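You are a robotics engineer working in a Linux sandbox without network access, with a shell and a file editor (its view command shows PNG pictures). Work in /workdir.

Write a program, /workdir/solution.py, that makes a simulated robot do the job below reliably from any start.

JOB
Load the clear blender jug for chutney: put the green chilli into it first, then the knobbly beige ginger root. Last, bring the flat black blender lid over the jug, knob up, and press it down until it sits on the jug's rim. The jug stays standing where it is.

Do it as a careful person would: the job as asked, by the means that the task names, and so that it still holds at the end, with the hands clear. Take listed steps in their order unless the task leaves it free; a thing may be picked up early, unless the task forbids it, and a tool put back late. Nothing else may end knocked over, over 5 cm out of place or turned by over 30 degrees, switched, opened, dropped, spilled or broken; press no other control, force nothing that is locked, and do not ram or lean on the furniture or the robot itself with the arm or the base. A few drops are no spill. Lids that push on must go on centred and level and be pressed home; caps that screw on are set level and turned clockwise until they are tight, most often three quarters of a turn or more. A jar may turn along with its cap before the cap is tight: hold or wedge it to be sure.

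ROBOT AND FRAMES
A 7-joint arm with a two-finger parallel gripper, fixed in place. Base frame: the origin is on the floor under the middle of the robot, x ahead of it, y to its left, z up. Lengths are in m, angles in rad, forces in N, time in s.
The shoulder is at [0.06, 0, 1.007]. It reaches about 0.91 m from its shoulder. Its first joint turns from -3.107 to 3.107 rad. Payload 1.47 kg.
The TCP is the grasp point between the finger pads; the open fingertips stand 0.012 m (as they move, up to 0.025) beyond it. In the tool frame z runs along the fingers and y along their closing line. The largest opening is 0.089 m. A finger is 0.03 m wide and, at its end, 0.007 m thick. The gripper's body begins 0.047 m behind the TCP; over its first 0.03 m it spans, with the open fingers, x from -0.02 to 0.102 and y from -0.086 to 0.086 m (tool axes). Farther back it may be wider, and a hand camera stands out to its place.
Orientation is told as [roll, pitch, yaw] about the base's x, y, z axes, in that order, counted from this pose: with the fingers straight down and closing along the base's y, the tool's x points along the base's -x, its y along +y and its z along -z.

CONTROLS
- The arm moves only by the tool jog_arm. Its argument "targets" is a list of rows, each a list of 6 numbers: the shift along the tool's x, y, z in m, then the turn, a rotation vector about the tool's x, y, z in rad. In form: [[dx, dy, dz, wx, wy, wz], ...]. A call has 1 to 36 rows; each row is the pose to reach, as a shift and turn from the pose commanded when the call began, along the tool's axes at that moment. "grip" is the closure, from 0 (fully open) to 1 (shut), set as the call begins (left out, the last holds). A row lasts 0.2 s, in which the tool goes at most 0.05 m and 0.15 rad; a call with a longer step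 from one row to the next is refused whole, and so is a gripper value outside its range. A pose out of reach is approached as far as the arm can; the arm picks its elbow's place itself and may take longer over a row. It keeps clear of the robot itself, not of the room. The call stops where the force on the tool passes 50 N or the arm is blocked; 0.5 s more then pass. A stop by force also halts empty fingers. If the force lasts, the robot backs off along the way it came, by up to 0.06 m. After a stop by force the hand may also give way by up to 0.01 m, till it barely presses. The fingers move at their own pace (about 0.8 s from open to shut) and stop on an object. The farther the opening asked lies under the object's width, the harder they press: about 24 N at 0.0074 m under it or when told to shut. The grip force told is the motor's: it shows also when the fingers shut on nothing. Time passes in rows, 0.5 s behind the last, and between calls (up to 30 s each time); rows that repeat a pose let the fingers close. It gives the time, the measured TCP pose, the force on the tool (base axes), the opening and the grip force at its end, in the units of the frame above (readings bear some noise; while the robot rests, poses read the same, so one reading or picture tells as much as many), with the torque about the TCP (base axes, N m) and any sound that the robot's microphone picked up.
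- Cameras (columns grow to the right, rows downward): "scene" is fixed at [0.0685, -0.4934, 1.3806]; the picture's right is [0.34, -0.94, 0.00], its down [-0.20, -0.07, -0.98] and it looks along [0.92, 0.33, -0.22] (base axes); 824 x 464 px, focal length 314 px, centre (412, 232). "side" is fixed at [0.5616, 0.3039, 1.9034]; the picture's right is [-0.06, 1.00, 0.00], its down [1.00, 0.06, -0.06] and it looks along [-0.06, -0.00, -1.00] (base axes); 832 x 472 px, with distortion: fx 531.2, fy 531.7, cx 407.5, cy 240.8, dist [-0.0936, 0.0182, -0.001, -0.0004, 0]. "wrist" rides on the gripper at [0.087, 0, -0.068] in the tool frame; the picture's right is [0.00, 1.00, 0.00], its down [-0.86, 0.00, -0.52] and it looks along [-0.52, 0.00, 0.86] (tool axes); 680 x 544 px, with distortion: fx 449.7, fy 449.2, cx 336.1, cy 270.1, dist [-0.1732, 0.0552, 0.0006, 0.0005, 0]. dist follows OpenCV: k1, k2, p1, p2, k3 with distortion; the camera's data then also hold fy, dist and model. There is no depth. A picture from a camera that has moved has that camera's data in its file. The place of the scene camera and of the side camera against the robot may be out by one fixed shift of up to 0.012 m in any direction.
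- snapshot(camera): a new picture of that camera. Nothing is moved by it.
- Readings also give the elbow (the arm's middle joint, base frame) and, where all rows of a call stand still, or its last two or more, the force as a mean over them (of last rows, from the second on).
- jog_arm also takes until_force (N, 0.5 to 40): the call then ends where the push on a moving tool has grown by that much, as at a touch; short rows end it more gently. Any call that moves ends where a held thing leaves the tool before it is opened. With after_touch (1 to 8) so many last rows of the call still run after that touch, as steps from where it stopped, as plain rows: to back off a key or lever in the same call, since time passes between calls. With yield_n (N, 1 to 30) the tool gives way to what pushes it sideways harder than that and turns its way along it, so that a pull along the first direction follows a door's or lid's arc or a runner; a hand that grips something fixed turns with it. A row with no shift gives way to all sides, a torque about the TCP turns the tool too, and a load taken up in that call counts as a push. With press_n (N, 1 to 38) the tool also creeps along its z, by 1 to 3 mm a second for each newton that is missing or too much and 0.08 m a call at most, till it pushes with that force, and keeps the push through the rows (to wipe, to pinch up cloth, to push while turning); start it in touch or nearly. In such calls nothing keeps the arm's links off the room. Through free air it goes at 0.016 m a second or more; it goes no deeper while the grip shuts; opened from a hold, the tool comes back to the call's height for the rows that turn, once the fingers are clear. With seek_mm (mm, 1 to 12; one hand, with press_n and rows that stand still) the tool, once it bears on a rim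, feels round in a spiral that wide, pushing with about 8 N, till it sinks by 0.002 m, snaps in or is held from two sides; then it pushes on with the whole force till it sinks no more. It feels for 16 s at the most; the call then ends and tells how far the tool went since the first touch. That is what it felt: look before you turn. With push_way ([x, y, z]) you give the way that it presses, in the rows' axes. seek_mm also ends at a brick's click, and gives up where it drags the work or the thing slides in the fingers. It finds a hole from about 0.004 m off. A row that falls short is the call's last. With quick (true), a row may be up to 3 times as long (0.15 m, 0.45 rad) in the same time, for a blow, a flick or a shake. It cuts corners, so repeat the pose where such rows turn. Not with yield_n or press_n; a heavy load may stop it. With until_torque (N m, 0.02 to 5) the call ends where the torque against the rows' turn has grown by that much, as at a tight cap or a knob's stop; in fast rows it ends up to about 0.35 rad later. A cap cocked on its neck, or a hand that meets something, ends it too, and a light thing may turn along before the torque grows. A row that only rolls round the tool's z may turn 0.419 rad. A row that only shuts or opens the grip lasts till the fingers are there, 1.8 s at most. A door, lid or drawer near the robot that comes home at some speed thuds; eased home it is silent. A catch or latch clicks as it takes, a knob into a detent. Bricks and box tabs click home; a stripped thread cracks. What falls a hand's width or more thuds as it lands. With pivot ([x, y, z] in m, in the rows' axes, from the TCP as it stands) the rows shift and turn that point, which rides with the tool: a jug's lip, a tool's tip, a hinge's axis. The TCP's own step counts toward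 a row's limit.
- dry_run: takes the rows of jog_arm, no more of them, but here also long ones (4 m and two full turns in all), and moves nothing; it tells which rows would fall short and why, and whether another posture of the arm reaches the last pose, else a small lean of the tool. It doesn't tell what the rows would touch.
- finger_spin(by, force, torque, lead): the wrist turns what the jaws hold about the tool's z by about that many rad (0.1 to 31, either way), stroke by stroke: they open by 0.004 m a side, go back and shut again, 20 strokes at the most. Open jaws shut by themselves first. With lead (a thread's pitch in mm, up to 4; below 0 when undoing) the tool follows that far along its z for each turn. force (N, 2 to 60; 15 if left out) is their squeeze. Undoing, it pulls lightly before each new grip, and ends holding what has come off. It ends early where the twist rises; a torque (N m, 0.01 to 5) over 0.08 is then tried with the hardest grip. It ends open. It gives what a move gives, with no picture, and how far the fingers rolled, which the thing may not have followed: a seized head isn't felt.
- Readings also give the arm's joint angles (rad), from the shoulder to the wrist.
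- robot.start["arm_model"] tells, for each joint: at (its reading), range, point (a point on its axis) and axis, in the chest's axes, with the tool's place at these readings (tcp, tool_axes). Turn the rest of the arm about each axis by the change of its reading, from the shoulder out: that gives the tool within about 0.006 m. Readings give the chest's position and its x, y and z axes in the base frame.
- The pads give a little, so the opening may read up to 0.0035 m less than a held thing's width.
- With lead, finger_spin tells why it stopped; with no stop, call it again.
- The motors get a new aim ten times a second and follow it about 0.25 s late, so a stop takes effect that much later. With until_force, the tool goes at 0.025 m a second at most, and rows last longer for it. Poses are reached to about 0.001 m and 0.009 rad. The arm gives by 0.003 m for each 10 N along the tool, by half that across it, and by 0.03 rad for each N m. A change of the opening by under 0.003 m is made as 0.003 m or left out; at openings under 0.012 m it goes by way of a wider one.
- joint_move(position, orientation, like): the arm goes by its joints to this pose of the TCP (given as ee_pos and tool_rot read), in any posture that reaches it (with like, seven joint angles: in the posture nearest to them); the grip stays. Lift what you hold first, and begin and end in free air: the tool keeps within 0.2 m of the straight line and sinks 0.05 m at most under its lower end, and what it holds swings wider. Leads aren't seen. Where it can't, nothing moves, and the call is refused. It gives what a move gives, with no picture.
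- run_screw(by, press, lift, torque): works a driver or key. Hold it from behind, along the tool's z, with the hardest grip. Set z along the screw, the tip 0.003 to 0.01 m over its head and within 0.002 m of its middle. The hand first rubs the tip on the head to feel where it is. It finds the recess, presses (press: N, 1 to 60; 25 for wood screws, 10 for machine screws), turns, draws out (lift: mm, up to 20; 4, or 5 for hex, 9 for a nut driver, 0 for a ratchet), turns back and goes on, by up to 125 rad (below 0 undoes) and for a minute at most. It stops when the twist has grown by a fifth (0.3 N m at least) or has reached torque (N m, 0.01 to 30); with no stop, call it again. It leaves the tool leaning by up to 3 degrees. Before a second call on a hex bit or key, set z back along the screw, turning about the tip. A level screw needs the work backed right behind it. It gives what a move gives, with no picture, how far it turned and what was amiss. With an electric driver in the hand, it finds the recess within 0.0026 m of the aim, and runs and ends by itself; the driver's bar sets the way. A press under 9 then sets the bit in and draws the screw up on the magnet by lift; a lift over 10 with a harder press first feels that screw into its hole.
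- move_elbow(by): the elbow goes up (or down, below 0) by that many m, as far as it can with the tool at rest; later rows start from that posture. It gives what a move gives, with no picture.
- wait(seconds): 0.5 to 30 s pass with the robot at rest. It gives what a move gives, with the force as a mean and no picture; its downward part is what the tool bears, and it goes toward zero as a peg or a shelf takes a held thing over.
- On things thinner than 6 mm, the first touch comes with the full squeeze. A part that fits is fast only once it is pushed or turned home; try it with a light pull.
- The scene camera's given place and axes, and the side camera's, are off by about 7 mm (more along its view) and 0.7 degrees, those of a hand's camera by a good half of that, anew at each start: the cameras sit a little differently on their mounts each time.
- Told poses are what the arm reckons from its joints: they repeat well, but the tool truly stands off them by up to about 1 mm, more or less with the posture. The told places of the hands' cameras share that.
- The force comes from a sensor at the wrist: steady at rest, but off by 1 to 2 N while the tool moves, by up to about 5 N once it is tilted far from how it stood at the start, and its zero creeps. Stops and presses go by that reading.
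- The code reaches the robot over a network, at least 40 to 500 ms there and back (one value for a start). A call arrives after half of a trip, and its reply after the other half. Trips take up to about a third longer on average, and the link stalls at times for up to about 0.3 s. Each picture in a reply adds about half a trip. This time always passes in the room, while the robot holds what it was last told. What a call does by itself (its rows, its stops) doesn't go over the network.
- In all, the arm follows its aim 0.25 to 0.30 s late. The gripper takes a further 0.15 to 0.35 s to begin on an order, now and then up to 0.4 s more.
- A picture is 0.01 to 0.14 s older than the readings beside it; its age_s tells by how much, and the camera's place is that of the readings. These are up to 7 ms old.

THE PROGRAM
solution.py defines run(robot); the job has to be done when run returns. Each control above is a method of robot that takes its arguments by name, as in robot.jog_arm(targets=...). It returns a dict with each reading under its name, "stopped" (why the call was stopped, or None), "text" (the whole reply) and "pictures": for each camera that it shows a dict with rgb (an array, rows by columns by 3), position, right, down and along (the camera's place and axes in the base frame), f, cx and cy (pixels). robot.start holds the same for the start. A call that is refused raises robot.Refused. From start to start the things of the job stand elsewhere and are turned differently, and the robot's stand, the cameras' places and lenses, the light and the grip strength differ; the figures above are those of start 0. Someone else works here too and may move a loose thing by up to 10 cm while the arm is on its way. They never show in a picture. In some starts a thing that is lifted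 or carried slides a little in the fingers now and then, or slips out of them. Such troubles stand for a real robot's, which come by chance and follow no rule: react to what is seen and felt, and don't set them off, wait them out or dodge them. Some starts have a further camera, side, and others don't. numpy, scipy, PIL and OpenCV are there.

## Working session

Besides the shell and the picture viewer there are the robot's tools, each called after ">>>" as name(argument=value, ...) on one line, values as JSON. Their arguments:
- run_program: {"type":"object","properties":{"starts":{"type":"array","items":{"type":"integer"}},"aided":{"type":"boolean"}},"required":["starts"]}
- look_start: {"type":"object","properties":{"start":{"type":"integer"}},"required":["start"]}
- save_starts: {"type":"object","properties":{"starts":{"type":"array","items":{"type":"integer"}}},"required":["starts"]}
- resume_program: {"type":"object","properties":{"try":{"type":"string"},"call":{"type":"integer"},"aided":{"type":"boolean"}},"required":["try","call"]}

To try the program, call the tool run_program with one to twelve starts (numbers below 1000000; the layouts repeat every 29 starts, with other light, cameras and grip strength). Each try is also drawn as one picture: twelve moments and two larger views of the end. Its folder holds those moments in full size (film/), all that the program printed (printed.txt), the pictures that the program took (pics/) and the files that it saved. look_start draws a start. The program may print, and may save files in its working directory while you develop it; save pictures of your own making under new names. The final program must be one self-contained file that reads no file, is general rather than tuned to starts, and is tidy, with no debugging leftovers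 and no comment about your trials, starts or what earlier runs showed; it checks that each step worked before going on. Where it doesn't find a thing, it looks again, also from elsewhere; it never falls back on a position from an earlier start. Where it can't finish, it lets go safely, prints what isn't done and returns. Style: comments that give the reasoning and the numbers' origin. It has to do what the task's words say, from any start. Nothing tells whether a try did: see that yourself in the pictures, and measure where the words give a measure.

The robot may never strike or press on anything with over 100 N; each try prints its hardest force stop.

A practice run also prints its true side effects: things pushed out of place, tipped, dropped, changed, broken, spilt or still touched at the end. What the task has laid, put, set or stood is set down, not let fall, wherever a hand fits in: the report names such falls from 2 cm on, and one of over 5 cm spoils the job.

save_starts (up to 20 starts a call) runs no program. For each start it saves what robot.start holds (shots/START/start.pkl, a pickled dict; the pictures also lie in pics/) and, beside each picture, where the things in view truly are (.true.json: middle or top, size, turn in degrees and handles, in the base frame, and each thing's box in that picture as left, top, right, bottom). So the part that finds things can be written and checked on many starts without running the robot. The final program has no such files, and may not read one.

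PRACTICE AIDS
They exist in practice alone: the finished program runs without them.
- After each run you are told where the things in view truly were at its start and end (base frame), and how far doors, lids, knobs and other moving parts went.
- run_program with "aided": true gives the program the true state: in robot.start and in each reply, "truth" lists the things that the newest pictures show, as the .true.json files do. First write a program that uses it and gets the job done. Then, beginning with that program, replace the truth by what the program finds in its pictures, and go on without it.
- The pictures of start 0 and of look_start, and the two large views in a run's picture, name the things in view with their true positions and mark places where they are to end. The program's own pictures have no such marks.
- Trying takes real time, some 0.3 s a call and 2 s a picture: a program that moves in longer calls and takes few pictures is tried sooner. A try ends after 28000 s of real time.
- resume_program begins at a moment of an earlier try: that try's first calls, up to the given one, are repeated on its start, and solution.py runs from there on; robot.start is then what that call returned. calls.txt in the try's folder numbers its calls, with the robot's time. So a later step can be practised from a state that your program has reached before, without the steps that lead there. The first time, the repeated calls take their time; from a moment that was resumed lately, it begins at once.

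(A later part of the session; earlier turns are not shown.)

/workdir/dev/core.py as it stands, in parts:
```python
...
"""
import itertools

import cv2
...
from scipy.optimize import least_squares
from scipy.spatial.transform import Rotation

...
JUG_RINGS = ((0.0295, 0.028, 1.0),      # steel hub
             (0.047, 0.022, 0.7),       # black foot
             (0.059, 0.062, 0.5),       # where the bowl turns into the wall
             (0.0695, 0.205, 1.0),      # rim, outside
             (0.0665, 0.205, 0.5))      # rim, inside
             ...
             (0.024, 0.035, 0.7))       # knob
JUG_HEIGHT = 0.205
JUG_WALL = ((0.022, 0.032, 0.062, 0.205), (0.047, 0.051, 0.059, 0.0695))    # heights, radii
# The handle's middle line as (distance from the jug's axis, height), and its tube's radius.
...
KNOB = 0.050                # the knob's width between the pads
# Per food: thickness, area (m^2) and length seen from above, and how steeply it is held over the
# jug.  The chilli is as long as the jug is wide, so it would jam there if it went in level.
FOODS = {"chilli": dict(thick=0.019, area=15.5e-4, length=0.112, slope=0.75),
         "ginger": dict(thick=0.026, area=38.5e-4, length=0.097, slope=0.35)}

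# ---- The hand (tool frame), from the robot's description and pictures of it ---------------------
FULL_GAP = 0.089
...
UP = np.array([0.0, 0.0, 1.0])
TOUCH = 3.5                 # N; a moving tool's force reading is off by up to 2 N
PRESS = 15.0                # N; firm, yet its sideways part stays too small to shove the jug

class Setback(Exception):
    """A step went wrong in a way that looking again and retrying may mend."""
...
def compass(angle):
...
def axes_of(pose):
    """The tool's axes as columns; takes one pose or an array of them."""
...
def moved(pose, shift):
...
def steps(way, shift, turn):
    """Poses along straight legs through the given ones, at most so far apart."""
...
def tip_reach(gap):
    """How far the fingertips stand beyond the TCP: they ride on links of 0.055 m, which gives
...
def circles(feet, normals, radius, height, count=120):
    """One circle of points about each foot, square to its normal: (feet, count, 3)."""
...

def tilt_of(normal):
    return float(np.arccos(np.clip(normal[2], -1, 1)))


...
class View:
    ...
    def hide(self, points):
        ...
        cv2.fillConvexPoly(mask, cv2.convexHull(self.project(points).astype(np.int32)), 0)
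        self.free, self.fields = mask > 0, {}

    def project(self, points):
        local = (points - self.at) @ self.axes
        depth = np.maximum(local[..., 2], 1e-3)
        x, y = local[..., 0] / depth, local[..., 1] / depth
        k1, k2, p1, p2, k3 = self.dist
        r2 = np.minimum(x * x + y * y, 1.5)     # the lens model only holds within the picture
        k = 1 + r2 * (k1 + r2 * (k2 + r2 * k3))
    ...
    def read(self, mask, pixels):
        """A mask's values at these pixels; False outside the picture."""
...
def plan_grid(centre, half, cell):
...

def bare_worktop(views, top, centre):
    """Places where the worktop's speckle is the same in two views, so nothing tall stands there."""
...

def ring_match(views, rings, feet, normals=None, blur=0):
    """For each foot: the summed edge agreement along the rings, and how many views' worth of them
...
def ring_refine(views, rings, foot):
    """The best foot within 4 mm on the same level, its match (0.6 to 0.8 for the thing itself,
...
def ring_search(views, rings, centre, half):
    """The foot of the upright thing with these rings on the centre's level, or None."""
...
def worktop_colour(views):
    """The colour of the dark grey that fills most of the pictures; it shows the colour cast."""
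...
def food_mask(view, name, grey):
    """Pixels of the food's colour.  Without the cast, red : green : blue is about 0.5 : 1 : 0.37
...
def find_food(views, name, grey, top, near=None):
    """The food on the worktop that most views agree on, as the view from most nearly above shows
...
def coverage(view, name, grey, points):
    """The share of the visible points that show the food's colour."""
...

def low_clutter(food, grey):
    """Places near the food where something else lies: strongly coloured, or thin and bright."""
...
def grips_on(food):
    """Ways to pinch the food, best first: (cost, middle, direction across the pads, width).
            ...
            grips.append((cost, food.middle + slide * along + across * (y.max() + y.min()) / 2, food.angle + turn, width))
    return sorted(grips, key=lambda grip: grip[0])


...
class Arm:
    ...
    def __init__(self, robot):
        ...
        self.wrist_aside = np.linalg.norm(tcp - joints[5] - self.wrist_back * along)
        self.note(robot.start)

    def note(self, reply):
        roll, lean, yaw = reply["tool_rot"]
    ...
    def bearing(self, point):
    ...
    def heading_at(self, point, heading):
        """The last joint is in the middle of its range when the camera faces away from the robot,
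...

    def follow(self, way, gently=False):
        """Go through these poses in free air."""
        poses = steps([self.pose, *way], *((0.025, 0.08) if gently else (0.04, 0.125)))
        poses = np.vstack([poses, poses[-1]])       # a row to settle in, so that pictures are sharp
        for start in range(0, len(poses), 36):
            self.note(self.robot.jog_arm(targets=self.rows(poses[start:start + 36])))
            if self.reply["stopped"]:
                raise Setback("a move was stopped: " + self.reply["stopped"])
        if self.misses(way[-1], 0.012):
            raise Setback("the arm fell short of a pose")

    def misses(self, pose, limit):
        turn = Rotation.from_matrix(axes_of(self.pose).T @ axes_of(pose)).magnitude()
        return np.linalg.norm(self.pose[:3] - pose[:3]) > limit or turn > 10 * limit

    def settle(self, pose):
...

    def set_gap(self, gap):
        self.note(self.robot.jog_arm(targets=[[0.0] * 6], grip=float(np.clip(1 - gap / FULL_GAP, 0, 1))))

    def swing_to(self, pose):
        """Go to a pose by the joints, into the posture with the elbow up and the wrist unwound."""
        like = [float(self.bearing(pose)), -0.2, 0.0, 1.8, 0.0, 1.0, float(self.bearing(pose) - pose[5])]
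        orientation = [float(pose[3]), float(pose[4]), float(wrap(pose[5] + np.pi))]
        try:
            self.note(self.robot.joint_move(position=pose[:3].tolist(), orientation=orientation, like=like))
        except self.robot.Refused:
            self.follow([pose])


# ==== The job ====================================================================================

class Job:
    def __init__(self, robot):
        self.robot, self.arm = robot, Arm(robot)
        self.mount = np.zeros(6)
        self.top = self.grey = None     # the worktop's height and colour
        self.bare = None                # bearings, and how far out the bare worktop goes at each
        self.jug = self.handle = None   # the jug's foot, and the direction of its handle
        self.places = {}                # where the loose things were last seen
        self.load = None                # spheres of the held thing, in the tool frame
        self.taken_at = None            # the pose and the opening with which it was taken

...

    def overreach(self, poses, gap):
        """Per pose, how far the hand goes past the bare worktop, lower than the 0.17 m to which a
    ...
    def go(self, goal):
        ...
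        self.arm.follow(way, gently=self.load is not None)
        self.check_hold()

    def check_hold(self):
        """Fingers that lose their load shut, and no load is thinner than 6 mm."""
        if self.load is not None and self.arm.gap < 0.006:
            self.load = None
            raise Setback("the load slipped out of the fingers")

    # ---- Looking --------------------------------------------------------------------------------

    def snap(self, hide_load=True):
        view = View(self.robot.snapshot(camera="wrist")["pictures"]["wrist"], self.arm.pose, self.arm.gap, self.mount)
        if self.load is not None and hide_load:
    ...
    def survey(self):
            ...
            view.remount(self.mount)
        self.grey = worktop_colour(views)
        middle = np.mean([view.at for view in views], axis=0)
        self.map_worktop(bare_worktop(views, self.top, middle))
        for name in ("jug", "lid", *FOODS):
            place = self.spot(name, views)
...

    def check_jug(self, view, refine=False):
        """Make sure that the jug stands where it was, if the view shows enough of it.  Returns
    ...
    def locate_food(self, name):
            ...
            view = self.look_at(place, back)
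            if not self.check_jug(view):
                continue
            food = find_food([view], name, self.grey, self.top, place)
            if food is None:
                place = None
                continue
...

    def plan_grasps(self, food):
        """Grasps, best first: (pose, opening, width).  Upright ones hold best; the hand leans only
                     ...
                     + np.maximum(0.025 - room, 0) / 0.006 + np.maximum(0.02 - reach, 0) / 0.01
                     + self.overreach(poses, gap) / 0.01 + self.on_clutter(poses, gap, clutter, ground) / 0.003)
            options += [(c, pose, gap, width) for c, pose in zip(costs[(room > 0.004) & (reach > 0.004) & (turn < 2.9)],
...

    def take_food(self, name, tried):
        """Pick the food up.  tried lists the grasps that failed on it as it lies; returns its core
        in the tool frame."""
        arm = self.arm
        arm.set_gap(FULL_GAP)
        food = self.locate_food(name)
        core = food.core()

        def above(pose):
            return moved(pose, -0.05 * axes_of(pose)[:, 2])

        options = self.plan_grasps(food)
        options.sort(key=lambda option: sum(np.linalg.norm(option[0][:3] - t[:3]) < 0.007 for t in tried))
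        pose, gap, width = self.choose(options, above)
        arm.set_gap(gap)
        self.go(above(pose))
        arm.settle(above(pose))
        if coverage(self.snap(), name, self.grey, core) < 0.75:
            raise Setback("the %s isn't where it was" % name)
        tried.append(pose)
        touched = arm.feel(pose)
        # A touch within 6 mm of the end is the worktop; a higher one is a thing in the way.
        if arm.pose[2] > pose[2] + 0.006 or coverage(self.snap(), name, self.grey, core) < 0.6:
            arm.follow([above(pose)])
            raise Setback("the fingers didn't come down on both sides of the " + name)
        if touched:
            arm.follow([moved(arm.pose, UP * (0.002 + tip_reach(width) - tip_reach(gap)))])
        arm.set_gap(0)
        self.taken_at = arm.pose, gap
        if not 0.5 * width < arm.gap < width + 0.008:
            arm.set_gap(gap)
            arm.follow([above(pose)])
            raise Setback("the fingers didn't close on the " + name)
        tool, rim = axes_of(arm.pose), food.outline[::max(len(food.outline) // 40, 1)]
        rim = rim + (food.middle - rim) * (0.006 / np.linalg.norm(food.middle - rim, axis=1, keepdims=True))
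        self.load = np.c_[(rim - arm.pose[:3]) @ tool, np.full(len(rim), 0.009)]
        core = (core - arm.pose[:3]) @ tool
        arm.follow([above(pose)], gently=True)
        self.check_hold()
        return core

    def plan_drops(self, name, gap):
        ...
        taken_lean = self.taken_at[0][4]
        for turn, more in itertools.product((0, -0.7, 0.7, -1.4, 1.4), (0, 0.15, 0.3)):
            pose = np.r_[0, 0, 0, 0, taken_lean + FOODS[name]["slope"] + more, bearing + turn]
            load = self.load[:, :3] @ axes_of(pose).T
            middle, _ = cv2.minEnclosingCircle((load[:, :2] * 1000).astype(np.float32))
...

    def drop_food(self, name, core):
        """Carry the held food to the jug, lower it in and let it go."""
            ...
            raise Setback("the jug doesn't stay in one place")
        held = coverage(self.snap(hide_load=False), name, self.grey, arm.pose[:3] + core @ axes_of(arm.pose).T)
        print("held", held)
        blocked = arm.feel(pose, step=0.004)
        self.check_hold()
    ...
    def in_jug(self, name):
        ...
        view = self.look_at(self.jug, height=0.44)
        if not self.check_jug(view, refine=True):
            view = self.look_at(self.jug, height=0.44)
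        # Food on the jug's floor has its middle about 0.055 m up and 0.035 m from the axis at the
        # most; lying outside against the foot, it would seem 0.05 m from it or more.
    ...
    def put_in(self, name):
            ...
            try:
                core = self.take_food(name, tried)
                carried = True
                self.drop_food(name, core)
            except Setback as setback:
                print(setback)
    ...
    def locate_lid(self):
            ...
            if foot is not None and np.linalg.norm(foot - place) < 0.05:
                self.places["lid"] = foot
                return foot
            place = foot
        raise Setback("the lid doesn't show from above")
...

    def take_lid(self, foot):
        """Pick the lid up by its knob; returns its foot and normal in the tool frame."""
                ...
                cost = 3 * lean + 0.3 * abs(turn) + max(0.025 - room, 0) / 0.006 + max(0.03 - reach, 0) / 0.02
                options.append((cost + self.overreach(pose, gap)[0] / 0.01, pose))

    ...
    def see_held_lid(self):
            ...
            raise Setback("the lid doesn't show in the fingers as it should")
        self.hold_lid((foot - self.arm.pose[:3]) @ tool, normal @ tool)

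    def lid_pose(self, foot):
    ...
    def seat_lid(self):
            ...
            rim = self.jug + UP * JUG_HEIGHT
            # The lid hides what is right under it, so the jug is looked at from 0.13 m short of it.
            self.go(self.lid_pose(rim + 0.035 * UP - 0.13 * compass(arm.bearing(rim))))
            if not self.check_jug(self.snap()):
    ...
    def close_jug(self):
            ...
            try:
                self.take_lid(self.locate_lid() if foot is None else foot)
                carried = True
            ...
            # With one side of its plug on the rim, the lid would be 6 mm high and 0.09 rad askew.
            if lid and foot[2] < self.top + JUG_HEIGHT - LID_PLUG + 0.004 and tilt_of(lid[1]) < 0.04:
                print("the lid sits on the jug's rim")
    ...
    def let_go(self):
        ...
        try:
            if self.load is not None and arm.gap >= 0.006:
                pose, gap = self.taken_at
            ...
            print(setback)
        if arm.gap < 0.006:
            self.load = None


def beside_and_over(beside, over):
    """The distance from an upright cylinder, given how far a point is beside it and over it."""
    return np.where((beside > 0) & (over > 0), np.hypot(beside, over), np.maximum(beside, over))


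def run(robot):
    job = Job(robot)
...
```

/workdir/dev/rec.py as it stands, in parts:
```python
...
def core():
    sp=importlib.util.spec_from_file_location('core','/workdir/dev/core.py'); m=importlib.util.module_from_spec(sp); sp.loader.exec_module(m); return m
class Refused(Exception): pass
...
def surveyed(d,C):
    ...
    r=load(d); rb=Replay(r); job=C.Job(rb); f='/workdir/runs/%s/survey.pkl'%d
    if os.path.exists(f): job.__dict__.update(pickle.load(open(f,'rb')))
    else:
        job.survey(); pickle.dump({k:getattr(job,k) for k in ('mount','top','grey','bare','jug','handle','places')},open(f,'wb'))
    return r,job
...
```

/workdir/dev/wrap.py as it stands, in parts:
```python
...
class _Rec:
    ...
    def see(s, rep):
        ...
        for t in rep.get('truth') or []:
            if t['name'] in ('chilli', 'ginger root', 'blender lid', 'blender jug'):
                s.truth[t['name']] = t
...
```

```bash
cd /workdir; sed -n 19,120p runs/011_start13/log.txt | grep -v "^[0-9]* dry" | cut -c1-150 | sed 's/gin\[.*//; s/ q\[.*\]//; s/jog_ {.targets.: //' | grep -v "grip': 0.0}" | awk 'NR<=62'
```

```text
19 21} 46.0 [0.6676,0.2555,1.1003] [0.004,0.485,-2.74] F[0.3,0.2,0.3] gap 0.0889   
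20 snap   chi[0.711,0.275,0.81]/-33.0/0 jug[0.555,0.379,0.903]/-45.0/0 
22 1,'grip': 0.5481992193328928} 49.4 [0.6674,0.2556,1.1003] [0.004,0.485,-2.738] F[0.2,0.1,0.4] gap 0.0407 q[1.2,0.4,-1.0,1.5,0.5,0.
23 17} 53.4 [0.7025,0.2503,0.883] [-0.29,-0.152,2.546] F[0.2,0.0,0.5] gap 0.0407   
24 snap   chi[0.711,0.275,0.81]/-33.0/0 jug[0.555,0.379,0.903]/-45.0/0 
25 17,'until_force': 3.5} 57.6 [0.706,0.2673,0.8361] [-0.3,-0.15,2.548] F[-0.2,-0.1,0.6] gap 0.0407  
26 snap   chi[0.711,0.275,0.81]/-33.0/0 jug[0.555,0.379,0.903]/-45.0/0 
27 1,'grip': 1.0} 59.4 [0.7058,0.2669,0.8357] [-0.307,-0.146,2.548] F[0.2,0.4,0.3] gap 0.0   
28 1,'grip': 0.5481992193328928} 61.0 [0.7058,0.2669,0.8357] [-0.307,-0.146,2.548] F[0.3,0.4,0.3] gap 0.04 q[0.8,1.0,-0.7,1.2,1.0,1.2
29 3} 62.3 [0.7036,0.2501,0.8839] [-0.302,-0.156,2.548] F[-0.1,0.2,0.3] gap 0.04   
>>> the fingers didn't close on the chilli
31 17} 68.0 [0.6668,0.2561,1.0994] [0.005,0.482,-2.742] F[0.3,0.3,-0.1] gap 0.0886   
32 snap   chi[0.719,0.287,0.809]/-35.0/136 jug[0.555,0.379,0.903]/-45.0/0 
34 1,'grip': 0.5417695441678554} 71.7 [0.6669,0.2563,1.0993] [0.005,0.482,-2.742] F[0.2,0.4,0.0] gap 0.0403 q[1.2,0.4,-1.0,1.5,0.5,1.
35 18} 76.0 [0.7167,0.2892,0.8799] [-0.002,0.148,2.52] F[0.5,0.2,-0.2] gap 0.0403   
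36 snap   chi[0.719,0.287,0.809]/-35.0/136 jug[0.555,0.379,0.903]/-45.0/0 
37 17,'until_force': 3.5} 79.7 [0.7204,0.286,0.8416] [-0.002,0.148,2.52] F[0.3,0.4,-0.1] gap 0.0403 s
38 2} 80.9 [0.7167,0.2882,0.8794] [0.003,0.156,2.513] F[0.1,0.0,-0.1] gap 0.0403   
>>> the fingers didn't come down on both sides of the chilli
40 17} 86.6 [0.6764,0.2663,1.0997] [-0.004,0.487,-2.73] F[-0.1,0.5,0.0] gap 0.0889   
41 snap   chi[0.719,0.286,0.809]/-37.0/134 jug[0.555,0.379,0.903]/-45.0/0 
43 1,'grip': 0.5587120960797671} 90.4 [0.6764,0.2665,1.0996] [-0.004,0.487,-2.731] F[-0.2,0.3,0.1] gap 0.0392 q[1.1,0.4,-0.9,1.4,0.5,
44 19} 94.9 [0.7212,0.2828,0.8791] [0.004,0.149,2.494] F[-0.2,0.3,-0.1] gap 0.0392   
45 snap   chi[0.719,0.286,0.809]/-37.0/134 jug[0.555,0.379,0.903]/-45.0/0 
46 17,'until_force': 3.5} 99.1 [0.7284,0.2796,0.8306] [0.004,0.15,2.494] F[0.3,0.2,0.1] gap 0.0392   
47 snap   chi[0.719,0.286,0.809]/-37.0/134 jug[0.555,0.379,0.903]/-45.0/0 
48 1,'grip': 1.0} 104.8 [0.7289,0.2796,0.8355] [-0.002,0.159,2.489] F[1.8,1.0,4.3] gap 0.0137   
49 3} 106.1 [0.7213,0.2827,0.8747] [0.0,0.156,2.498] F[1.6,-0.4,-2.5] gap 0.004   
>>> the load slipped out of the fingers
51 18} 112.2 [0.6753,0.2674,1.0999] [0.004,0.485,-2.73] F[0.1,0.1,0.2] gap 0.0889   
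52 snap   chi[0.709,0.271,0.807]/-30.0/59 jug[0.545,0.377,0.903]/-44.0/0 
54 1,'grip': 0.5963049777789795} 116.5 [0.6754,0.2673,1.0999] [0.004,0.485,-2.73] F[0.0,0.1,0.4] gap 0.0356 q[1.1,0.4,-0.9,1.4,0.4,1.
55 16} 120.4 [0.7012,0.2497,0.8812] [-0.304,-0.007,2.58] F[0.2,-0.2,0.4] gap 0.0356   
56 snap   chi[0.709,0.271,0.807]/-30.0/59 jug[0.545,0.377,0.903]/-44.0/0 
57 17,'until_force': 3.5} 124.5 [0.7097,0.2599,0.8387] [-0.297,-0.002,2.571] F[0.0,-0.1,0.3] gap 0.0356 q[0.8,0.9,-0.7,1.3,0.9,1.0,0.
58 snap   chi[0.709,0.271,0.807]/-30.0/59 jug[0.545,0.377,0.903]/-44.0/0 
59 2} 125.7 [0.7093,0.26,0.8418] [-0.297,-0.002,2.571] F[-0.2,0.2,0.5] gap 0.0356   
60 1,'grip': 1.0} 127.2 [0.7091,0.26,0.8417] [-0.3,0.007,2.571] F[0.2,0.3,0.8] gap 0.0   
61 1,'grip': 0.5963049777789795} 128.6 [0.7091,0.26,0.8418] [-0.3,0.007,2.571] F[0.2,0.3,0.8] gap 0.036 q[0.8,0.9,-0.7,1.4,0.9,1.0,0.
62 3} 129.8 [0.7013,0.2491,0.8813] [-0.297,-0.002,2.58] F[0.2,0.1,0.0] gap 0.036   
>>> the fingers didn't close on the chilli
64 15} 135.1 [0.668,0.2504,1.0997] [-0.007,0.484,-2.75] F[0.1,0.3,0.2] gap 0.0889   
65 snap   chi[0.709,0.271,0.807]/-30.0/59 jug[0.545,0.377,0.903]/-44.0/0 
67 1,'grip': 0.6039323407391459} 139.1 [0.668,0.2506,1.0995] [-0.007,0.484,-2.75] F[0.2,0.2,0.5] gap 0.0356 q[1.1,0.4,-0.9,1.5,0.4,0.
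68 15} 142.8 [0.6864,0.2445,0.8821] [-0.45,0.15,2.578] F[0.2,-0.1,0.5] gap 0.0356   
69 snap   chi[0.709,0.271,0.807]/-30.0/59 jug[0.545,0.377,0.903]/-44.0/0 
70 17,'until_force': 3.5} 147.0 [0.703,0.2592,0.838] [-0.45,0.15,2.578] F[0.0,0.0,0.2] gap 0.0356   
71 snap   chi[0.709,0.271,0.807]/-30.0/59 jug[0.545,0.377,0.903]/-44.0/0 
72 1,'grip': 1.0} 148.6 [0.703,0.2591,0.8381] [-0.45,0.15,2.578] F[0.1,0.2,0.2] gap 0.0   
73 1,'grip': 0.6039323407391459} 150.0 [0.703,0.2591,0.8381] [-0.45,0.15,2.578] F[0.0,0.0,0.6] gap 0.0349 q[0.9,0.8,-0.7,1.6,1.1,0.6,
74 3} 151.4 [0.6846,0.2454,0.8819] [-0.454,0.152,2.585] F[-0.5,0.4,0.7] gap 0.0349   
>>> the fingers didn't close on the chilli
76 15} 156.7 [0.6682,0.2528,1.1002] [0.003,0.482,-2.751] F[0.3,0.2,0.0] gap 0.0889   
77 snap   chi[0.709,0.271,0.807]/-30.0/59 jug[0.545,0.377,0.903]/-44.0/0 
79 1,'grip': 0.6181522158648252} 161.4 [0.6689,0.2523,1.1001] [0.003,0.482,-2.752] F[0.1,-0.1,0.3] gap 0.0338 q[1.1,0.4,-0.9,1.5,0.4,
80 14} 164.8 [0.6984,0.2656,0.8799] [-0.148,0.0,2.574] F[-0.2,0.3,0.7] gap 0.0338   
81 snap   chi[0.709,0.271,0.807]/-30.0/59 jug[0.545,0.377,0.903]/-44.0/0 
82 17,'until_force': 3.5} 169.2 [0.7032,0.2723,0.8351] [-0.148,0.0,2.576] F[-0.2,-0.2,0.9] gap 0.0338
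83 snap   chi[0.709,0.271,0.807]/-30.0/59 jug[0.545,0.377,0.903]/-44.0/0 
84 2} 170.4 [0.7033,0.2721,0.8371] [-0.148,0.0,2.576] F[0.3,0.3,0.9] gap 0.0338   
85 1,'grip': 1.0} 172.0 [0.7036,0.2722,0.8384] [-0.15,0.002,2.576] F[0.5,0.3,2.6] gap 0.0   
86 1,'grip': 0.6181522158648252} 173.4 [0.7033,0.2719,0.8375] [-0.15,0.002,2.576] F[0.2,0.6,0.6] gap 0.0338 q[0.8,1.0,-0.7,1.2,0.8,1.
```

```bash
cd /workdir/dev; cat > t3.py <<'E'
from rec import *
C=core(); rng=np.random.default_rng(0); ims=[]
for s,ns in ((0,(33,55,64)),(1,(32,63,72,84)),(2,(32,64,85)),(3,(33,76)),(7,(33,))):
    r,job=surveyed('011_start%d'%s,C)
    for n in ns:
        v=view(C,r,job,n); foot,m,sh=C.ring_refine([v],C.JUG_RINGS,job.jug); fk=[]
        for k in range(40):
            f,mm,ss=C.ring_refine([v],C.JUG_RINGS,job.jug+rng.uniform(0.01,0.1)*C.compass(rng.uniform(0,7)))
            if ss>0.25: fk.append(mm)
        per=[ '%.2f/%.2f'%tuple(x[0] for x in C.ring_match([v],[ring],foot)) for ring in C.JUG_RINGS]
        print(s,n,'%.2f/%.2f'%(m,sh),'fake',len(fk),np.round(np.percentile(fk,[50,90,100]),2),per)
        if (s,n) in ((0,33),(0,64),(1,32),(1,63),(1,84),(2,64)):
            im=np.ascontiguousarray((255*(v.rgb/255.)**0.7).astype(np.uint8))
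            for rad,h,w in C.JUG_RINGS:
                for p in v.project(C.circles(job.jug[None],C.UP[None],rad,h,40))[0]: cv2.circle(im,(int(p[0]),int(p[1])),1,(255,0,0),-1)
            ims.append(im)
grid(ims,'a1.png',3,0.75)
E
python3 t3.py
```

```text
0 33 0.31/0.35 fake 33 [0.05 0.15 0.18] ['-0.02/0.28', '0.02/0.17', '-0.00/0.12', '0.37/0.55', '0.29/0.55']
0 55 0.44/0.88 fake 40 [0.04 0.14 0.17] ['0.47/1.00', '0.39/1.00', '0.42/1.00', '0.39/0.71', '0.48/0.69']
0 64 0.18/0.54 fake 34 [0.08 0.17 0.22] ['-0.15/1.00', '0.49/1.00', '0.34/0.62', '0.00/0.00', '0.00/0.00']
1 32 0.21/0.40 fake 33 [0.07 0.12 0.15] ['-0.10/0.28', '-0.10/0.17', '0.13/0.30', '0.38/0.62', '0.22/0.62']
1 63 0.26/0.87 fake 40 [0.07 0.14 0.17] ['-0.02/1.00', '0.19/1.00', '0.35/1.00', '0.43/0.68', '0.40/0.68']
1 72 0.30/0.40 fake 23 [0.06 0.17 0.23] ['0.46/0.86', '0.05/0.68', '0.10/0.30', '0.00/0.00', '0.00/0.00']
1 84 0.47/0.54 fake 35 [0.08 0.2  0.23] ['0.15/0.67', '0.59/0.62', '0.44/0.55', '0.19/0.42', '0.24/0.41']
2 32 0.28/0.35 fake 33 [0.05 0.14 0.18] ['-0.08/0.14', '-0.06/0.08', '0.19/0.33', '0.42/0.62', '0.14/0.63']
2 64 0.40/0.89 fake 40 [0.05 0.13 0.21] ['0.24/1.00', '0.37/1.00', '0.60/1.00', '0.28/0.72', '0.42/0.72']
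2 85 0.47/0.58 fake 31 [0.09 0.27 0.29] ['0.23/0.75', '0.56/0.66', '0.43/0.58', '0.20/0.42', '0.26/0.42']
3 33 0.31/0.38 fake 37 [0.06 0.14 0.18] ['-0.09/0.20', '-0.06/0.12', '0.19/0.34', '0.44/0.61', '0.27/0.64']
3 76 0.48/0.43 fake 28 [0.05 0.18 0.28] ['0.28/0.44', '0.18/0.47', '0.31/0.44', '0.15/0.36', '0.16/0.36']
7 33 0.28/0.41 fake 32 [0.07 0.13 0.18] ['-0.10/0.28', '-0.06/0.18', '0.11/0.28', '0.42/0.66', '0.39/0.66']
```

View /workdir/v/a1.png

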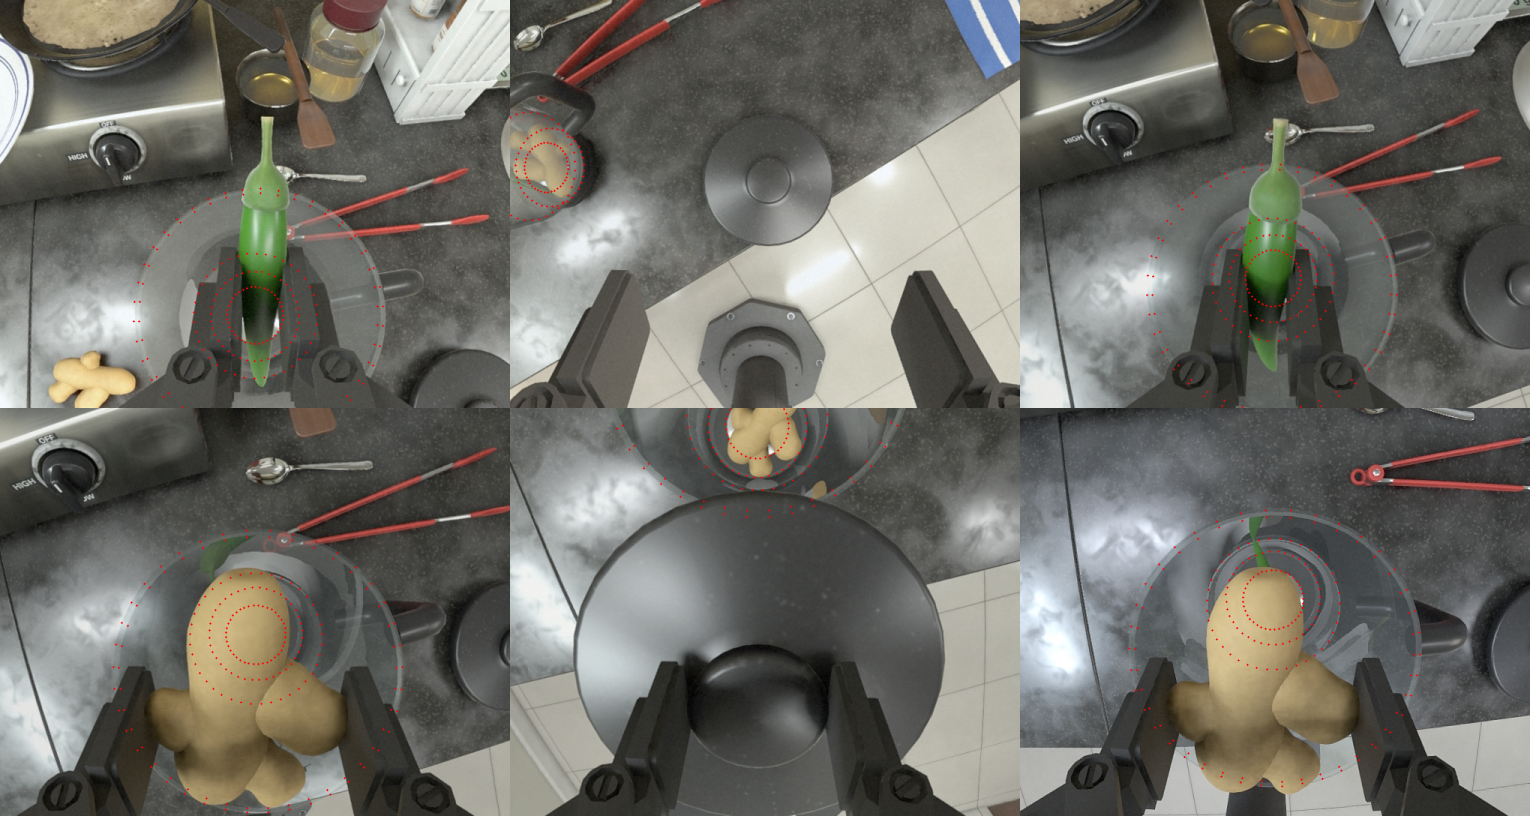

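```bash
cd /workdir/dev; cp core.py core_v1.py; cat > ed.py <<'E'
"""tiny edit helper: replace a def/method by name or exact text"""
import re
P='/workdir/dev/core.py'
def rd(): return open(P).read()
def sub(a,b,n=1):
    s=rd(); assert s.count(a)==n,(s.count(a),a); open(P,'w').write(s.replace(a,b))
def fn(name,new):
    s=rd(); m=list(re.finditer(r'^( *)def %s\('%name,s,re.M)); m=[x for x in m if len(x.group(1))<=4]; assert len(m)==1,(name,len(m)); m=m[0]
    ind=len(m.group(1)); lines=s[m.start():].split('\n'); k=1
    while k<len(lines) and (not lines[k].strip() or len(lines[k])-len(lines[k].lstrip())>ind): k+=1
    while not lines[k-1].strip(): k-=1
    rest=lines[k:]
    if not new.strip():
        while rest and not rest[0].strip(): rest.pop(0)
        open(P,'w').write(s[:m.start()]+'\n'.join(rest)); return
    open(P,'w').write(s[:m.start()]+new.strip('\n')+'\n'+'\n'.join(rest))
E
cat > e1.py <<'E'
from ed import *
sub("import itertools\n","import copy\nimport itertools\n")
sub("from scipy.spatial.transform","from scipy.spatial import cKDTree\nfrom scipy.spatial.transform")
sub('''# Per food: thickness, area (m^2) and length seen from above, and how steeply it is held over the
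# jug.  The chilli is as long as the jug is wide, so it would jam there if it went in level.
FOODS = {"chilli": dict(thick=0.019, area=15.5e-4, length=0.112, slope=0.75),
         "ginger": dict(thick=0.026, area=38.5e-4, length=0.097, slope=0.35)}
''','''# Per food: its thickness, its area (m^2) and length from above, how steeply it is held over the jug
# and whether it is tender.  The chilli is as long as the jug is wide, so it would jam if it went in
# level, and it is hollow, so the jaws' full 20 to 30 N may crush it.
FOODS = {"chilli": dict(thick=0.015, area=15.5e-4, length=0.112, slope=0.75, tender=True),
         "ginger": dict(thick=0.026, area=38.5e-4, length=0.097, slope=0.35, tender=False)}
UTENSIL = 0.03              # how high the utensils on the worktop lie
STOVE = 0.17                # how high the stove stands with what is on it
''')
sub('''PRESS = 15.0 ''','''SKIM = 0.0015               # m between fingertips and worktop, whose height is known to 1 mm
PRESS = 15.0 ''')
sub('''def tilt_of(normal):''','''def beside_and_over(beside, over):
    """The distance from an upright cylinder, given how far a point is beside it and over it."""
    return np.where((beside > 0) & (over > 0), np.hypot(beside, over), np.maximum(beside, over))


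def tilt_of(normal):''')
s=rd(); i=s.rindex('def beside_and_over'); j=s.index('def run(robot)'); open(P,'w').write(s[:i]+s[j:])
sub('''        self.free, self.fields = mask > 0, {}
''','''        self.free, self.fields = mask > 0, {}

    def without(self, mask):
        """A copy of the view in which these pixels, and the edges round them, don't count."""
        view = copy.copy(self)
        view.free, view.fields = self.free & ~ndimage.binary_dilation(mask, iterations=3), {}
        return view
''')
fn('bare_worktop','''
def tall_things(views, top, centre, home, low_things):
    """Points round the centre, from 0.05 m to the stove's height, where something may stand.

    Space is free where a camera looked through it onto the worktop's speckle as a second view
    shows it too, onto one of the low things, or onto the floor between the worktop and home.
    """
    half, cell = 0.45, 0.0015
    grid, speckle, valids = plan_grid(centre, half, cell), [], []
    for view in views:
        plan, valid = view.plan(view.log, grid, top)
        fine = cv2.GaussianBlur(plan, (0, 0), 0.7) - cv2.GaussianBlur(plan, (0, 0), 3)
        speckle.append(fine / np.sqrt(cv2.GaussianBlur(fine * fine, (0, 0), 4) + 0.004 ** 2) * valid)
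        valids.append(valid[2::4, 2::4])
    grid, cell = grid[2::4, 2::4], 4 * cell
    bare = np.zeros((len(views),) + grid.shape[:2], bool)
    for (i, a), (j, b) in itertools.combinations(enumerate(speckle), 2):
        # Bare worktop correlates by about 0.8, anything else by under 0.4.
        alike = cv2.GaussianBlur(cv2.resize(a * b, grid.shape[1::-1], interpolation=cv2.INTER_AREA), (0, 0), 1.7)
        bare[[i, j]] |= ndimage.binary_opening(alike > 0.5, iterations=2)
    out = np.linalg.norm(grid - home[:2], axis=-1)
    sector = np.rint((np.arctan2(grid[..., 1] - home[1], grid[..., 0] - home[0]) + np.pi) / 0.03).astype(int)
    edge = np.full(sector.max() + 1, np.inf)
    np.minimum.at(edge, sector[bare.any(0)], out[bare.any(0)])
    known = (out < edge[sector] + 0.02) | np.any([np.linalg.norm(grid - p[:2], axis=-1) < 0.085 for p in low_things], 0)
    # Closing the masks by 0.03 m fills the strips that thin utensils leave in them.
    disc = cv2.getStructuringElement(cv2.MORPH_ELLIPSE, (11, 11))
    clear = [cv2.morphologyEx((b | known).astype(np.uint8), cv2.MORPH_CLOSE, disc) * v for b, v in zip(bare, valids)]
    near, points = grid[np.linalg.norm(grid - centre[:2], axis=-1) < 0.2], []
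    for height in np.arange(0.05, STOVE + 0.001, 0.01):
        free = np.linalg.norm(near - home[:2], axis=1) < np.median(edge[np.isfinite(edge)]) - 0.1
        for view, mask in zip(views, clear):
            behind = view.at[:2] + (near - view.at[:2]) / (1 - height / (view.at[2] - top))
            free |= ndimage.map_coordinates(mask, ((behind - grid[0, 0]) / cell).T[::-1], order=0) > 0
        points.append(np.c_[near[~free], np.full((~free).sum(), top + height)])
    return np.vstack(points)
''')
fn('low_clutter','''
def low_clutter(food, grey, top):
    """Points of the utensils near the food: whatever is strongly coloured, or thin and bright."""
    view, grid, level = food.view, plan_grid(food.middle, 0.1, 0.002), top + UTENSIL / 2
    plan, valid = view.plan(view.rgb, grid, level)
    plan = plan / (grey / grey.mean()) + 4
    light = cv2.GaussianBlur(plan.mean(2), (0, 0), 0.8)
    coloured = plan.max(2) > 1.6 * plan.min(2)
    glinting = light > 1.9 * ndimage.grey_opening(light, size=9)
    own = view.plan(food_mask(view, food.name, grey).astype(np.float32), grid, level)[0] > 0.2
    patches, _ = ndimage.label((coloured | glinting) & valid & ~ndimage.binary_dilation(own, iterations=2))
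    # A patch of under 1 cm^2 is a glint on the worktop or the chilli's pale stalk.
    places = grid[(patches > 0) & (np.bincount(patches.ravel())[patches] > 25)]
    return np.vstack([np.c_[places, np.full(len(places), top + z)] for z in np.arange(UTENSIL, 0, -0.004)])
''')
fn('follow','''
    def follow(self, way, gently=False):
        """Go through these poses in free air."""
        # Rows count from the commanded pose, which a press leaves too deep; a second go mends that.
        for leg in (way, way[-1:]):
            poses = steps([self.pose, *leg], *((0.025, 0.08) if gently else (0.04, 0.125)))
            poses = np.vstack([poses, poses[-1]])   # a row to settle in, so that pictures are sharp
            for start in range(0, len(poses), 36):
                self.note(self.robot.jog_arm(targets=self.rows(poses[start:start + 36])))
                if self.reply["stopped"]:
                    raise Setback("a move was stopped: " + self.reply["stopped"])
            if not self.misses(way[-1], 0.008):
                return
        raise Setback("the arm fell short of a pose")
''')
fn('set_gap','''
    def set_gap(self, gap):
        self.asked = float(np.clip(gap, 0, FULL_GAP))
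        self.note(self.robot.jog_arm(targets=[[0.0] * 6], grip=1 - self.asked / FULL_GAP))

    def pinch(self, gap):
        """Close from this opening on until the pads press with 8 N.  The jaws' smallest step, 3 mm,
        adds 12 N at the most, so the squeeze stays under 20 N."""
        while gap > 0.002:
            self.set_gap(gap)
            if self.reply["grip_force"] > 8:
                return
            gap -= 0.0031

    def holds(self):
        """Fingers that have lost their load go slack or shut, and no load is thinner than 6 mm."""
        return self.gap > 0.006 and self.reply["grip_force"] > 2
''')
sub('''        self.note(robot.start)
''','''        self.note(robot.start)
        self.asked = self.gap           # the opening last asked for
''')
sub('''        self.bare = None                # bearings, and how far out the bare worktop goes at each
''','''        self.views = []                 # the survey's pictures
''')
sub('''        self.taken_at = None  ''','''        self.lid_in_hand = None         # the held lid's foot and normal, in the tool frame
        self.taken_at = None  ''')
sub('''        self.places = {}  ''','''        self.jug_match = JUG_MATCH      # the match that bears out the jug's place in the next view
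        self.places = {}  ''')
sub('''JUG_HEIGHT = 0.205
''','''JUG_MATCH = 0.27            # part of the jug matches its rings by 0.3 or more, other things by less
JUG_HEIGHT = 0.205
''')
fn('overreach','''
    def intrusion(self, poses, gap, obstacles, margin):
        """Per pose, how far the hand comes within the margin of a tree of obstacle points."""
        points, radii = self.spheres(poses, gap)
        distances, _ = obstacles.query(points, distance_upper_bound=radii.max() + margin)
        return np.maximum(margin + radii - distances, 0).max(1)

    def tall_near(self, place, view):
        """The tall obstacles round a place, from the survey and a view from above it."""
        return cKDTree(tall_things([*self.views, view], self.top, place, self.arm.shoulder, [place, *self.places.values()]))
''')
fn('check_hold','''
    def check_hold(self):
        if self.load is None:
            return
        if self.arm.reply["grip_force"] < 5:        # a tapered thing has slid toward its thin end
            self.arm.pinch(self.arm.asked - 0.0031)
        if not self.arm.holds():
            self.load = None
            raise Setback("the load slipped out of the fingers")
''')
sub('''        self.grey = worktop_colour(views)
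        middle = np.mean([view.at for view in views], axis=0)
        self.map_worktop(bare_worktop(views, self.top, middle))
''','''        self.views, self.grey = views, worktop_colour(views)
''')
fn('map_worktop','')
fn('check_jug','''
    def check_jug(self, view):
        """Whether the view bears out the jug's place.  If not, the hand goes to look at the jug."""
        view = view.without(np.any([food_mask(view, name, self.grey) for name in FOODS], axis=0))
        foot, match, share = ring_refine([view], JUG_RINGS, self.jug)
        enough, self.jug_match = self.jug_match, JUG_MATCH
        if share >= 0.25 and match > enough:
            return True
        foot = ring_search([view], JUG_RINGS, self.jug, 0.15)
        if share < 0.25 if foot is None else np.linalg.norm(foot - self.jug) < 0.004:
            return True
        print("the jug may have been moved")
        before, self.jug = self.jug, self.jug if foot is None else foot
        self.arm.follow([self.lifted(self.arm.pose)], gently=True)
        self.find_jug()
        if np.linalg.norm(self.jug - before) < 0.003:
            self.jug_match = 0.6 * match    # it hasn't, so that view just shows it poorly
        return False
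''')
sub('''        if not self.check_jug(view, refine=True):
            view = self.look_at(self.jug, height=0.44)
''','''        if not self.check_jug(view):
            view = self.look_at(self.jug, height=0.44)
        foot, match, _ = ring_refine([view], JUG_RINGS, self.jug)
        self.jug = foot if match > 0.4 else self.jug
''')
fn('plan_grasps','''
    def plan_grasps(self, food, tried):
        """Grasps, best first: (pose, opening, width, how far a utensil is in the fingers' way).

        Upright ones hold best; the hand leans only to reach far out or to keep clear of things.
        """
        arm, thick = self.arm, FOODS[food.name]["thick"]
        ground = food.middle[2] - thick / 2
        low, tall = cKDTree(low_clutter(food, self.grey, ground)), self.tall_near(food.middle, food.view)
        options = []
        for (cost, middle, angle, width), slack in itertools.product(grips_on(food), (0.02, 0.008)):
            gap = min(width + slack, FULL_GAP)
            poses = np.array([np.r_[middle, roll, lean, arm.heading_at(middle, angle + flip)] for roll, lean, flip in
                              itertools.product(np.linspace(-0.2, 0.2, 5), np.linspace(-0.45, 0.9, 10), (0, np.pi))])
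            poses, bite = lowered(poses, gap, width, ground)
            above = np.c_[poses[:, :3] - 0.05 * axes_of(poses)[:, :, 2], poses[:, 3:]]
            reach = np.minimum(arm.spare_reach(poses), arm.spare_reach(above))
            turn = abs(poses[:, 5] - arm.bearing(middle))
            # The costs are weighed so that 1 is as bad as a grip 0.02 m off the food's middle.
            costs = (cost + 0.7 * (slack < 0.01) + 4 * poses[:, 4] ** 2 + 10 * abs(poses[:, 3])
                     + 0.2 * turn + 3 * np.maximum(turn - 2.3, 0) + np.maximum(0.02 - reach, 0) / 0.01)
            for pose in tried:
                costs += 2.0 * (abs(poses[:, 4:] - pose[4:]) < [0.2, 0.6]).all(1)
            usable = (bite > 0.002) & (reach > 0.004) & (turn < 2.9)
            if not usable.any():
                continue
            poses, above, costs = poses[usable], above[usable], costs[usable]
            room = np.minimum(self.room(poses, gap), self.room(above, gap))
            crowded = np.maximum(self.intrusion(poses, gap, tall, 0.01), self.intrusion(above, gap, tall, 0.01))
            in_way = self.intrusion(poses, gap, low, 0.001)
            costs += np.maximum(0.02 - room, 0) / 0.005 + crowded / 0.005 + np.minimum(in_way / 0.001, 3)
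            options += [(costs[k], poses[k], gap, width, in_way[k]) for k in np.flatnonzero(room > 0.004)]
        return [option[1:] for option in sorted(options, key=lambda option: option[0])]
''')
fn('on_clutter','')
sub('''    return sorted(grips, key=lambda grip: grip[0])
''','''    # Of grips within 7 mm and 0.2 rad of each other, the best stands for all.
    distinct = []
    for grip in sorted(grips, key=lambda grip: grip[0]):
        if all(np.linalg.norm(grip[1] - g[1]) > 0.007 or abs(grip[2] - g[2]) > 0.21 for g in distinct):
            distinct.append(grip)
    return distinct[:16]


def lowered(poses, gap, width, ground):
    """Poses with the TCP at a grip's middle, shifted so that the fingertips skim the ground with the
    pads on both sides of that middle; and how far each lets the fingertips reach past it."""
    tools, lean, height = axes_of(poses), abs(poses[:, 4]) + 1e-6, poses[:, 2] - ground - SKIM
    # A leaning pad stands on a corner.  The food goes in the middle of the pad's level cut at its
    # height, which runs from one long edge to the tip's edge or to the other long edge.
    behind = height * np.tan(lean)
    cut = (np.minimum(height / np.tan(lean), 0.03 / np.cos(lean) - behind) - behind) / 2
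    side = np.where(poses[:, 4] > 0, -1.0, 1.0)
    in_pad = np.c_[side * (0.015 - cut * np.cos(lean) - height * np.sin(lean)), 0 * cut,
                   tip_reach(width) + cut * np.sin(lean) - height * np.cos(lean)]
    places = poses[:, :3] - np.einsum("nij,nj->ni", tools, in_pad)
    corners = np.array([(x, y * (g / 2 + 0.007), tip_reach(g)) for g in (gap, width)
                        for x in (-0.015, 0.015) for y in (-1, 1)])
    rise = ground + SKIM - places[:, 2] - (tools[:, 2] @ corners.T).min(1)
    places -= tools[:, :, 2] * (rise / -tools[:, 2, 2])[:, None]
    return np.c_[places, poses[:, 3:]], height - rise
''')
fn('take_food','''
    def take_food(self, name, tried):
        """Pick the food up, in another way than the poses tried in vain."""
        arm = self.arm
        arm.set_gap(FULL_GAP)
        food = self.locate_food(name)
        core = food.core()

        def above(pose):
            return moved(pose, -0.05 * axes_of(pose)[:, 2])

        pose, gap, width, in_way = self.choose(self.plan_grasps(food, tried), above)
        print("grasp", np.round(pose, 3), round(gap, 4), round(width, 4), round(in_way, 4))
        arm.set_gap(gap)
        self.go(above(pose))
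        arm.settle(above(pose))
        if coverage(self.snap(), name, self.grey, core) < 0.75:
            raise Setback("the %s isn't where it was" % name)
        tried.append(pose)
        if in_way > 0.001:
            # Narrow fingers go down to just over the food and spread, which nudges the utensil aside.
            arm.set_gap(width - 0.006)
            arm.feel(moved(pose, UP * (FOODS[name]["thick"] + 0.003)))
            arm.set_gap(gap + 2 * (in_way + 0.008))
            arm.set_gap(gap)
        arm.feel(pose)
        if arm.pose[2] > pose[2] + 0.0025 or coverage(self.snap(), name, self.grey, core) < 0.6:
            arm.follow([above(pose)])
            raise Setback("the fingers didn't come down on both sides of the " + name)
        if FOODS[name]["tender"]:
            arm.pinch(width - 0.003)
        else:
            arm.set_gap(0)
        self.taken_at = arm.pose, gap
        if not arm.holds() or arm.gap > width + 0.008:
            arm.set_gap(gap)
            arm.follow([above(pose)])
            raise Setback("the fingers didn't close on the " + name)
        tool, rim = axes_of(arm.pose), food.outline[::max(len(food.outline) // 40, 1)]
        rim = rim + (food.middle - rim) * (0.006 / np.linalg.norm(food.middle - rim, axis=1, keepdims=True))
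        self.load = np.c_[(rim - arm.pose[:3]) @ tool, np.full(len(rim), 0.009)]
        arm.follow([above(pose)], gently=True)
        self.check_hold()
''')
sub('''        for turn, more in itertools.product((0, -0.7, 0.7, -1.4, 1.4), (0, 0.15, 0.3)):
            pose = np.r_[0, 0, 0, 0, taken_lean + FOODS[name]["slope"] + more, bearing + turn]
''','''        for turn, more, sign in itertools.product((0, -0.7, 0.7, -1.4, 1.4), (0, 0.15, 0.3), (1, -1)):
            pose = np.r_[0, 0, 0, 0, taken_lean + sign * (FOODS[name]["slope"] + more), bearing + turn]
            if not -0.3 < pose[4] < 1.2:            # beyond that the camera or the wrist is lowest
                continue
''')
sub("def drop_food(self, name, core):","def drop_food(self, name):")
sub('''        held = coverage(self.snap(hide_load=False), name, self.grey, arm.pose[:3] + core @ axes_of(arm.pose).T)
        print("held", held)
''','')
sub('''                core = self.take_food(name, tried)
                carried = True
                self.drop_food(name, core)
''','''                self.take_food(name, tried)
                carried = True
                self.drop_food(name)
''')
sub('''                self.places["lid"] = foot
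                return foot
''','''                self.places["lid"] = foot
                return foot, self.tall_near(foot, view)
''')
sub('''    def take_lid(self, foot):''','''    def take_lid(self, foot, tall):''')
sub("cost + self.overreach(pose, gap)[0] / 0.01, pose","cost + self.intrusion(pose, gap, tall, 0.01)[0] / 0.005, pose")
sub("self.take_lid(self.locate_lid() if foot is None else foot)","self.take_lid(*(self.locate_lid() if foot is None else (foot, cKDTree(np.zeros((0, 3))))))")
sub("rim + 0.035 * UP - 0.13 * compass","rim + 0.035 * UP - 0.11 * compass")
sub("looked at from 0.13 m","looked at from 0.11 m")
sub("tilt_of(lid[1]) < 0.04","tilt_of(lid[1]) < 0.065")
sub('''        self.hold_lid((foot - self.arm.pose[:3]) @ tool, normal @ tool)
''','''        # The tilt is only seen to 0.03 rad; a smaller change is none.
        tilted = np.linalg.norm(normal @ tool - self.lid_in_hand[1]) > 0.045
        self.hold_lid((foot - self.arm.pose[:3]) @ tool, normal @ tool if tilted else self.lid_in_hand[1])
''')
sub("if self.load is not None and arm.gap >= 0.006:","if self.load is not None and arm.holds():")
sub('''        if arm.gap < 0.006:
            self.load = None
''','''        if not arm.holds():
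            self.load = None
''')
E
python3 e1.py && sed -i "s/('mount','top','grey','bare','jug','handle','places')/('mount','top','grey','jug','handle','places')/; s/if os.path.exists(f): job.__dict__.update(pickle.load(open(f,'rb')))/if os.path.exists(f):\n        job.__dict__.update(pickle.load(open(f,'rb'))); job.views=[view(C,r,job,i+1) for i,l in enumerate(r['log']) if l[0]=='snapshot' and i<17]/" rec.py
cat > t4.py <<'E'
from rec import *
import time
C=core(); ims=[]
for s,n,name in ((0,20,'chilli'),(13,20,'chilli'),(28,20,'chilli'),(15,20,'chilli'),(2,20,'chilli'),(7,43,'ginger'),(3,43,'ginger'),(1,42,'ginger')):
    r,job=surveyed('011_start%d'%s,C); v=view(C,r,job,n)
    t=truth(r,n,name if name=='chilli' else 'ginger root')
    food=C.find_food([v],name,job.grey,job.top,np.array(t['centre']))
    t0=time.time(); pts=C.tall_things([*job.views,v],job.top,food.middle,job.arm.shoulder,[food.middle,*job.places.values()]); t1=time.time()
    op=job.plan_grasps(food,[]); t2=time.time()
    print(s,'%.1f %.1f'%(t1-t0,t2-t1),len(op))
    for o in op[:2]: print('   ',np.round(o[0],3),np.round(o[1:],4),'turn %.2f'%(o[0][5]-job.arm.bearing(o[0])), 'room %.3f'%job.room(o[0],o[1])[0])
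    g=C.plan_grid(t['centre'],0.22,0.001)
    im=v.plan(v.rgb,g,0.812)[0]; im=np.ascontiguousarray((255*(im/255.)**0.7).astype(np.uint8))
    for p in pts: 
        h=(p[2]-job.top-0.05)/0.12; cv2.circle(im,tuple(int(x) for x in (p[:2]-g[0,0])/0.001),1,(int(255*h),int(255*(1-h)),255),-1)
    P,R=job.spheres(op[0][0],op[0][1])
    for p,rr in zip(P[0],R):
        if p[2]-rr<job.top+0.17 and rr>0.012 or p[2]<job.top+0.02: cv2.circle(im,tuple(int(x) for x in (p[:2]-g[0,0])/0.001),int(rr*1000),(255,255,0),1)
    cv2.putText(im,str(s),(5,30),0,0.8,(255,255,0),2); ims.append(im)
grid(ims,'a2.png',4,0.9)
E
python3 t4.py
```

```text
0 0.6 2.5 611
    [ 0.744  0.223  0.83   0.     0.3   -0.548] [0.041 0.021 0.   ] turn -0.86 room 0.014
    [ 0.751  0.219  0.83   0.     0.3   -0.548] [0.0413 0.0213 0.    ] turn -0.85 room 0.015
13 0.5 3.9 312
    [ 0.708  0.272  0.829 -0.1    0.    -0.591] [0.0283 0.0203 0.    ] turn -0.99 room 0.031
    [ 0.702  0.277  0.829 -0.1    0.    -0.591] [0.0271 0.0191 0.    ] turn -1.00 room 0.023
28 0.5 1.7 258
    [ 0.758  0.166  0.829  0.     0.15  -0.623] [0.0402 0.0202 0.0067] turn -0.86 room 0.029
    [ 0.765  0.161  0.829  0.     0.15  -0.623] [0.0389 0.0189 0.0068] turn -0.85 room 0.032
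15 0.5 2.0 346
    [0.583 0.213 0.833 0.1   0.45  2.452] [0.0345 0.0145 0.    ] turn 2.07 room 0.019
    [0.578 0.216 0.833 0.1   0.6   2.452] [0.0364 0.0164 0.    ] turn 2.06 room 0.020
2 0.5 1.2 1266
    [0.565 0.204 0.827 0.    0.    0.491] [0.0399 0.0199 0.    ] turn 0.11 room 0.048
    [ 0.568  0.206  0.829  0.    -0.15   0.491] [0.0399 0.0199 0.    ] turn 0.11 room 0.043
7 0.5 2.3 1556
    [ 0.344  0.647  0.823  0.    -0.15   3.332] [0.0859 0.0659 0.    ] turn 2.18 room 0.224
    [ 0.342  0.646  0.824  0.    -0.3    3.332] [0.0859 0.0659 0.    ] turn 2.17 room 0.242
3 0.4 2.7 2118
    [ 0.31   0.581  0.823  0.     0.15  -0.235] [0.085 0.065 0.   ] turn -1.40 room 0.072
    [ 0.31   0.581  0.823  0.    -0.15   2.906] [0.085 0.065 0.   ] turn 1.74 room 0.096
1 0.5 2.6 3126
    [0.214 0.475 0.824 0.    0.15  2.646] [0.0851 0.0651 0.    ] turn 1.39 room 0.260
    [ 0.214  0.475  0.824  0.    -0.15  -0.496] [0.0851 0.0651 0.    ] turn -1.75 room 0.236
```

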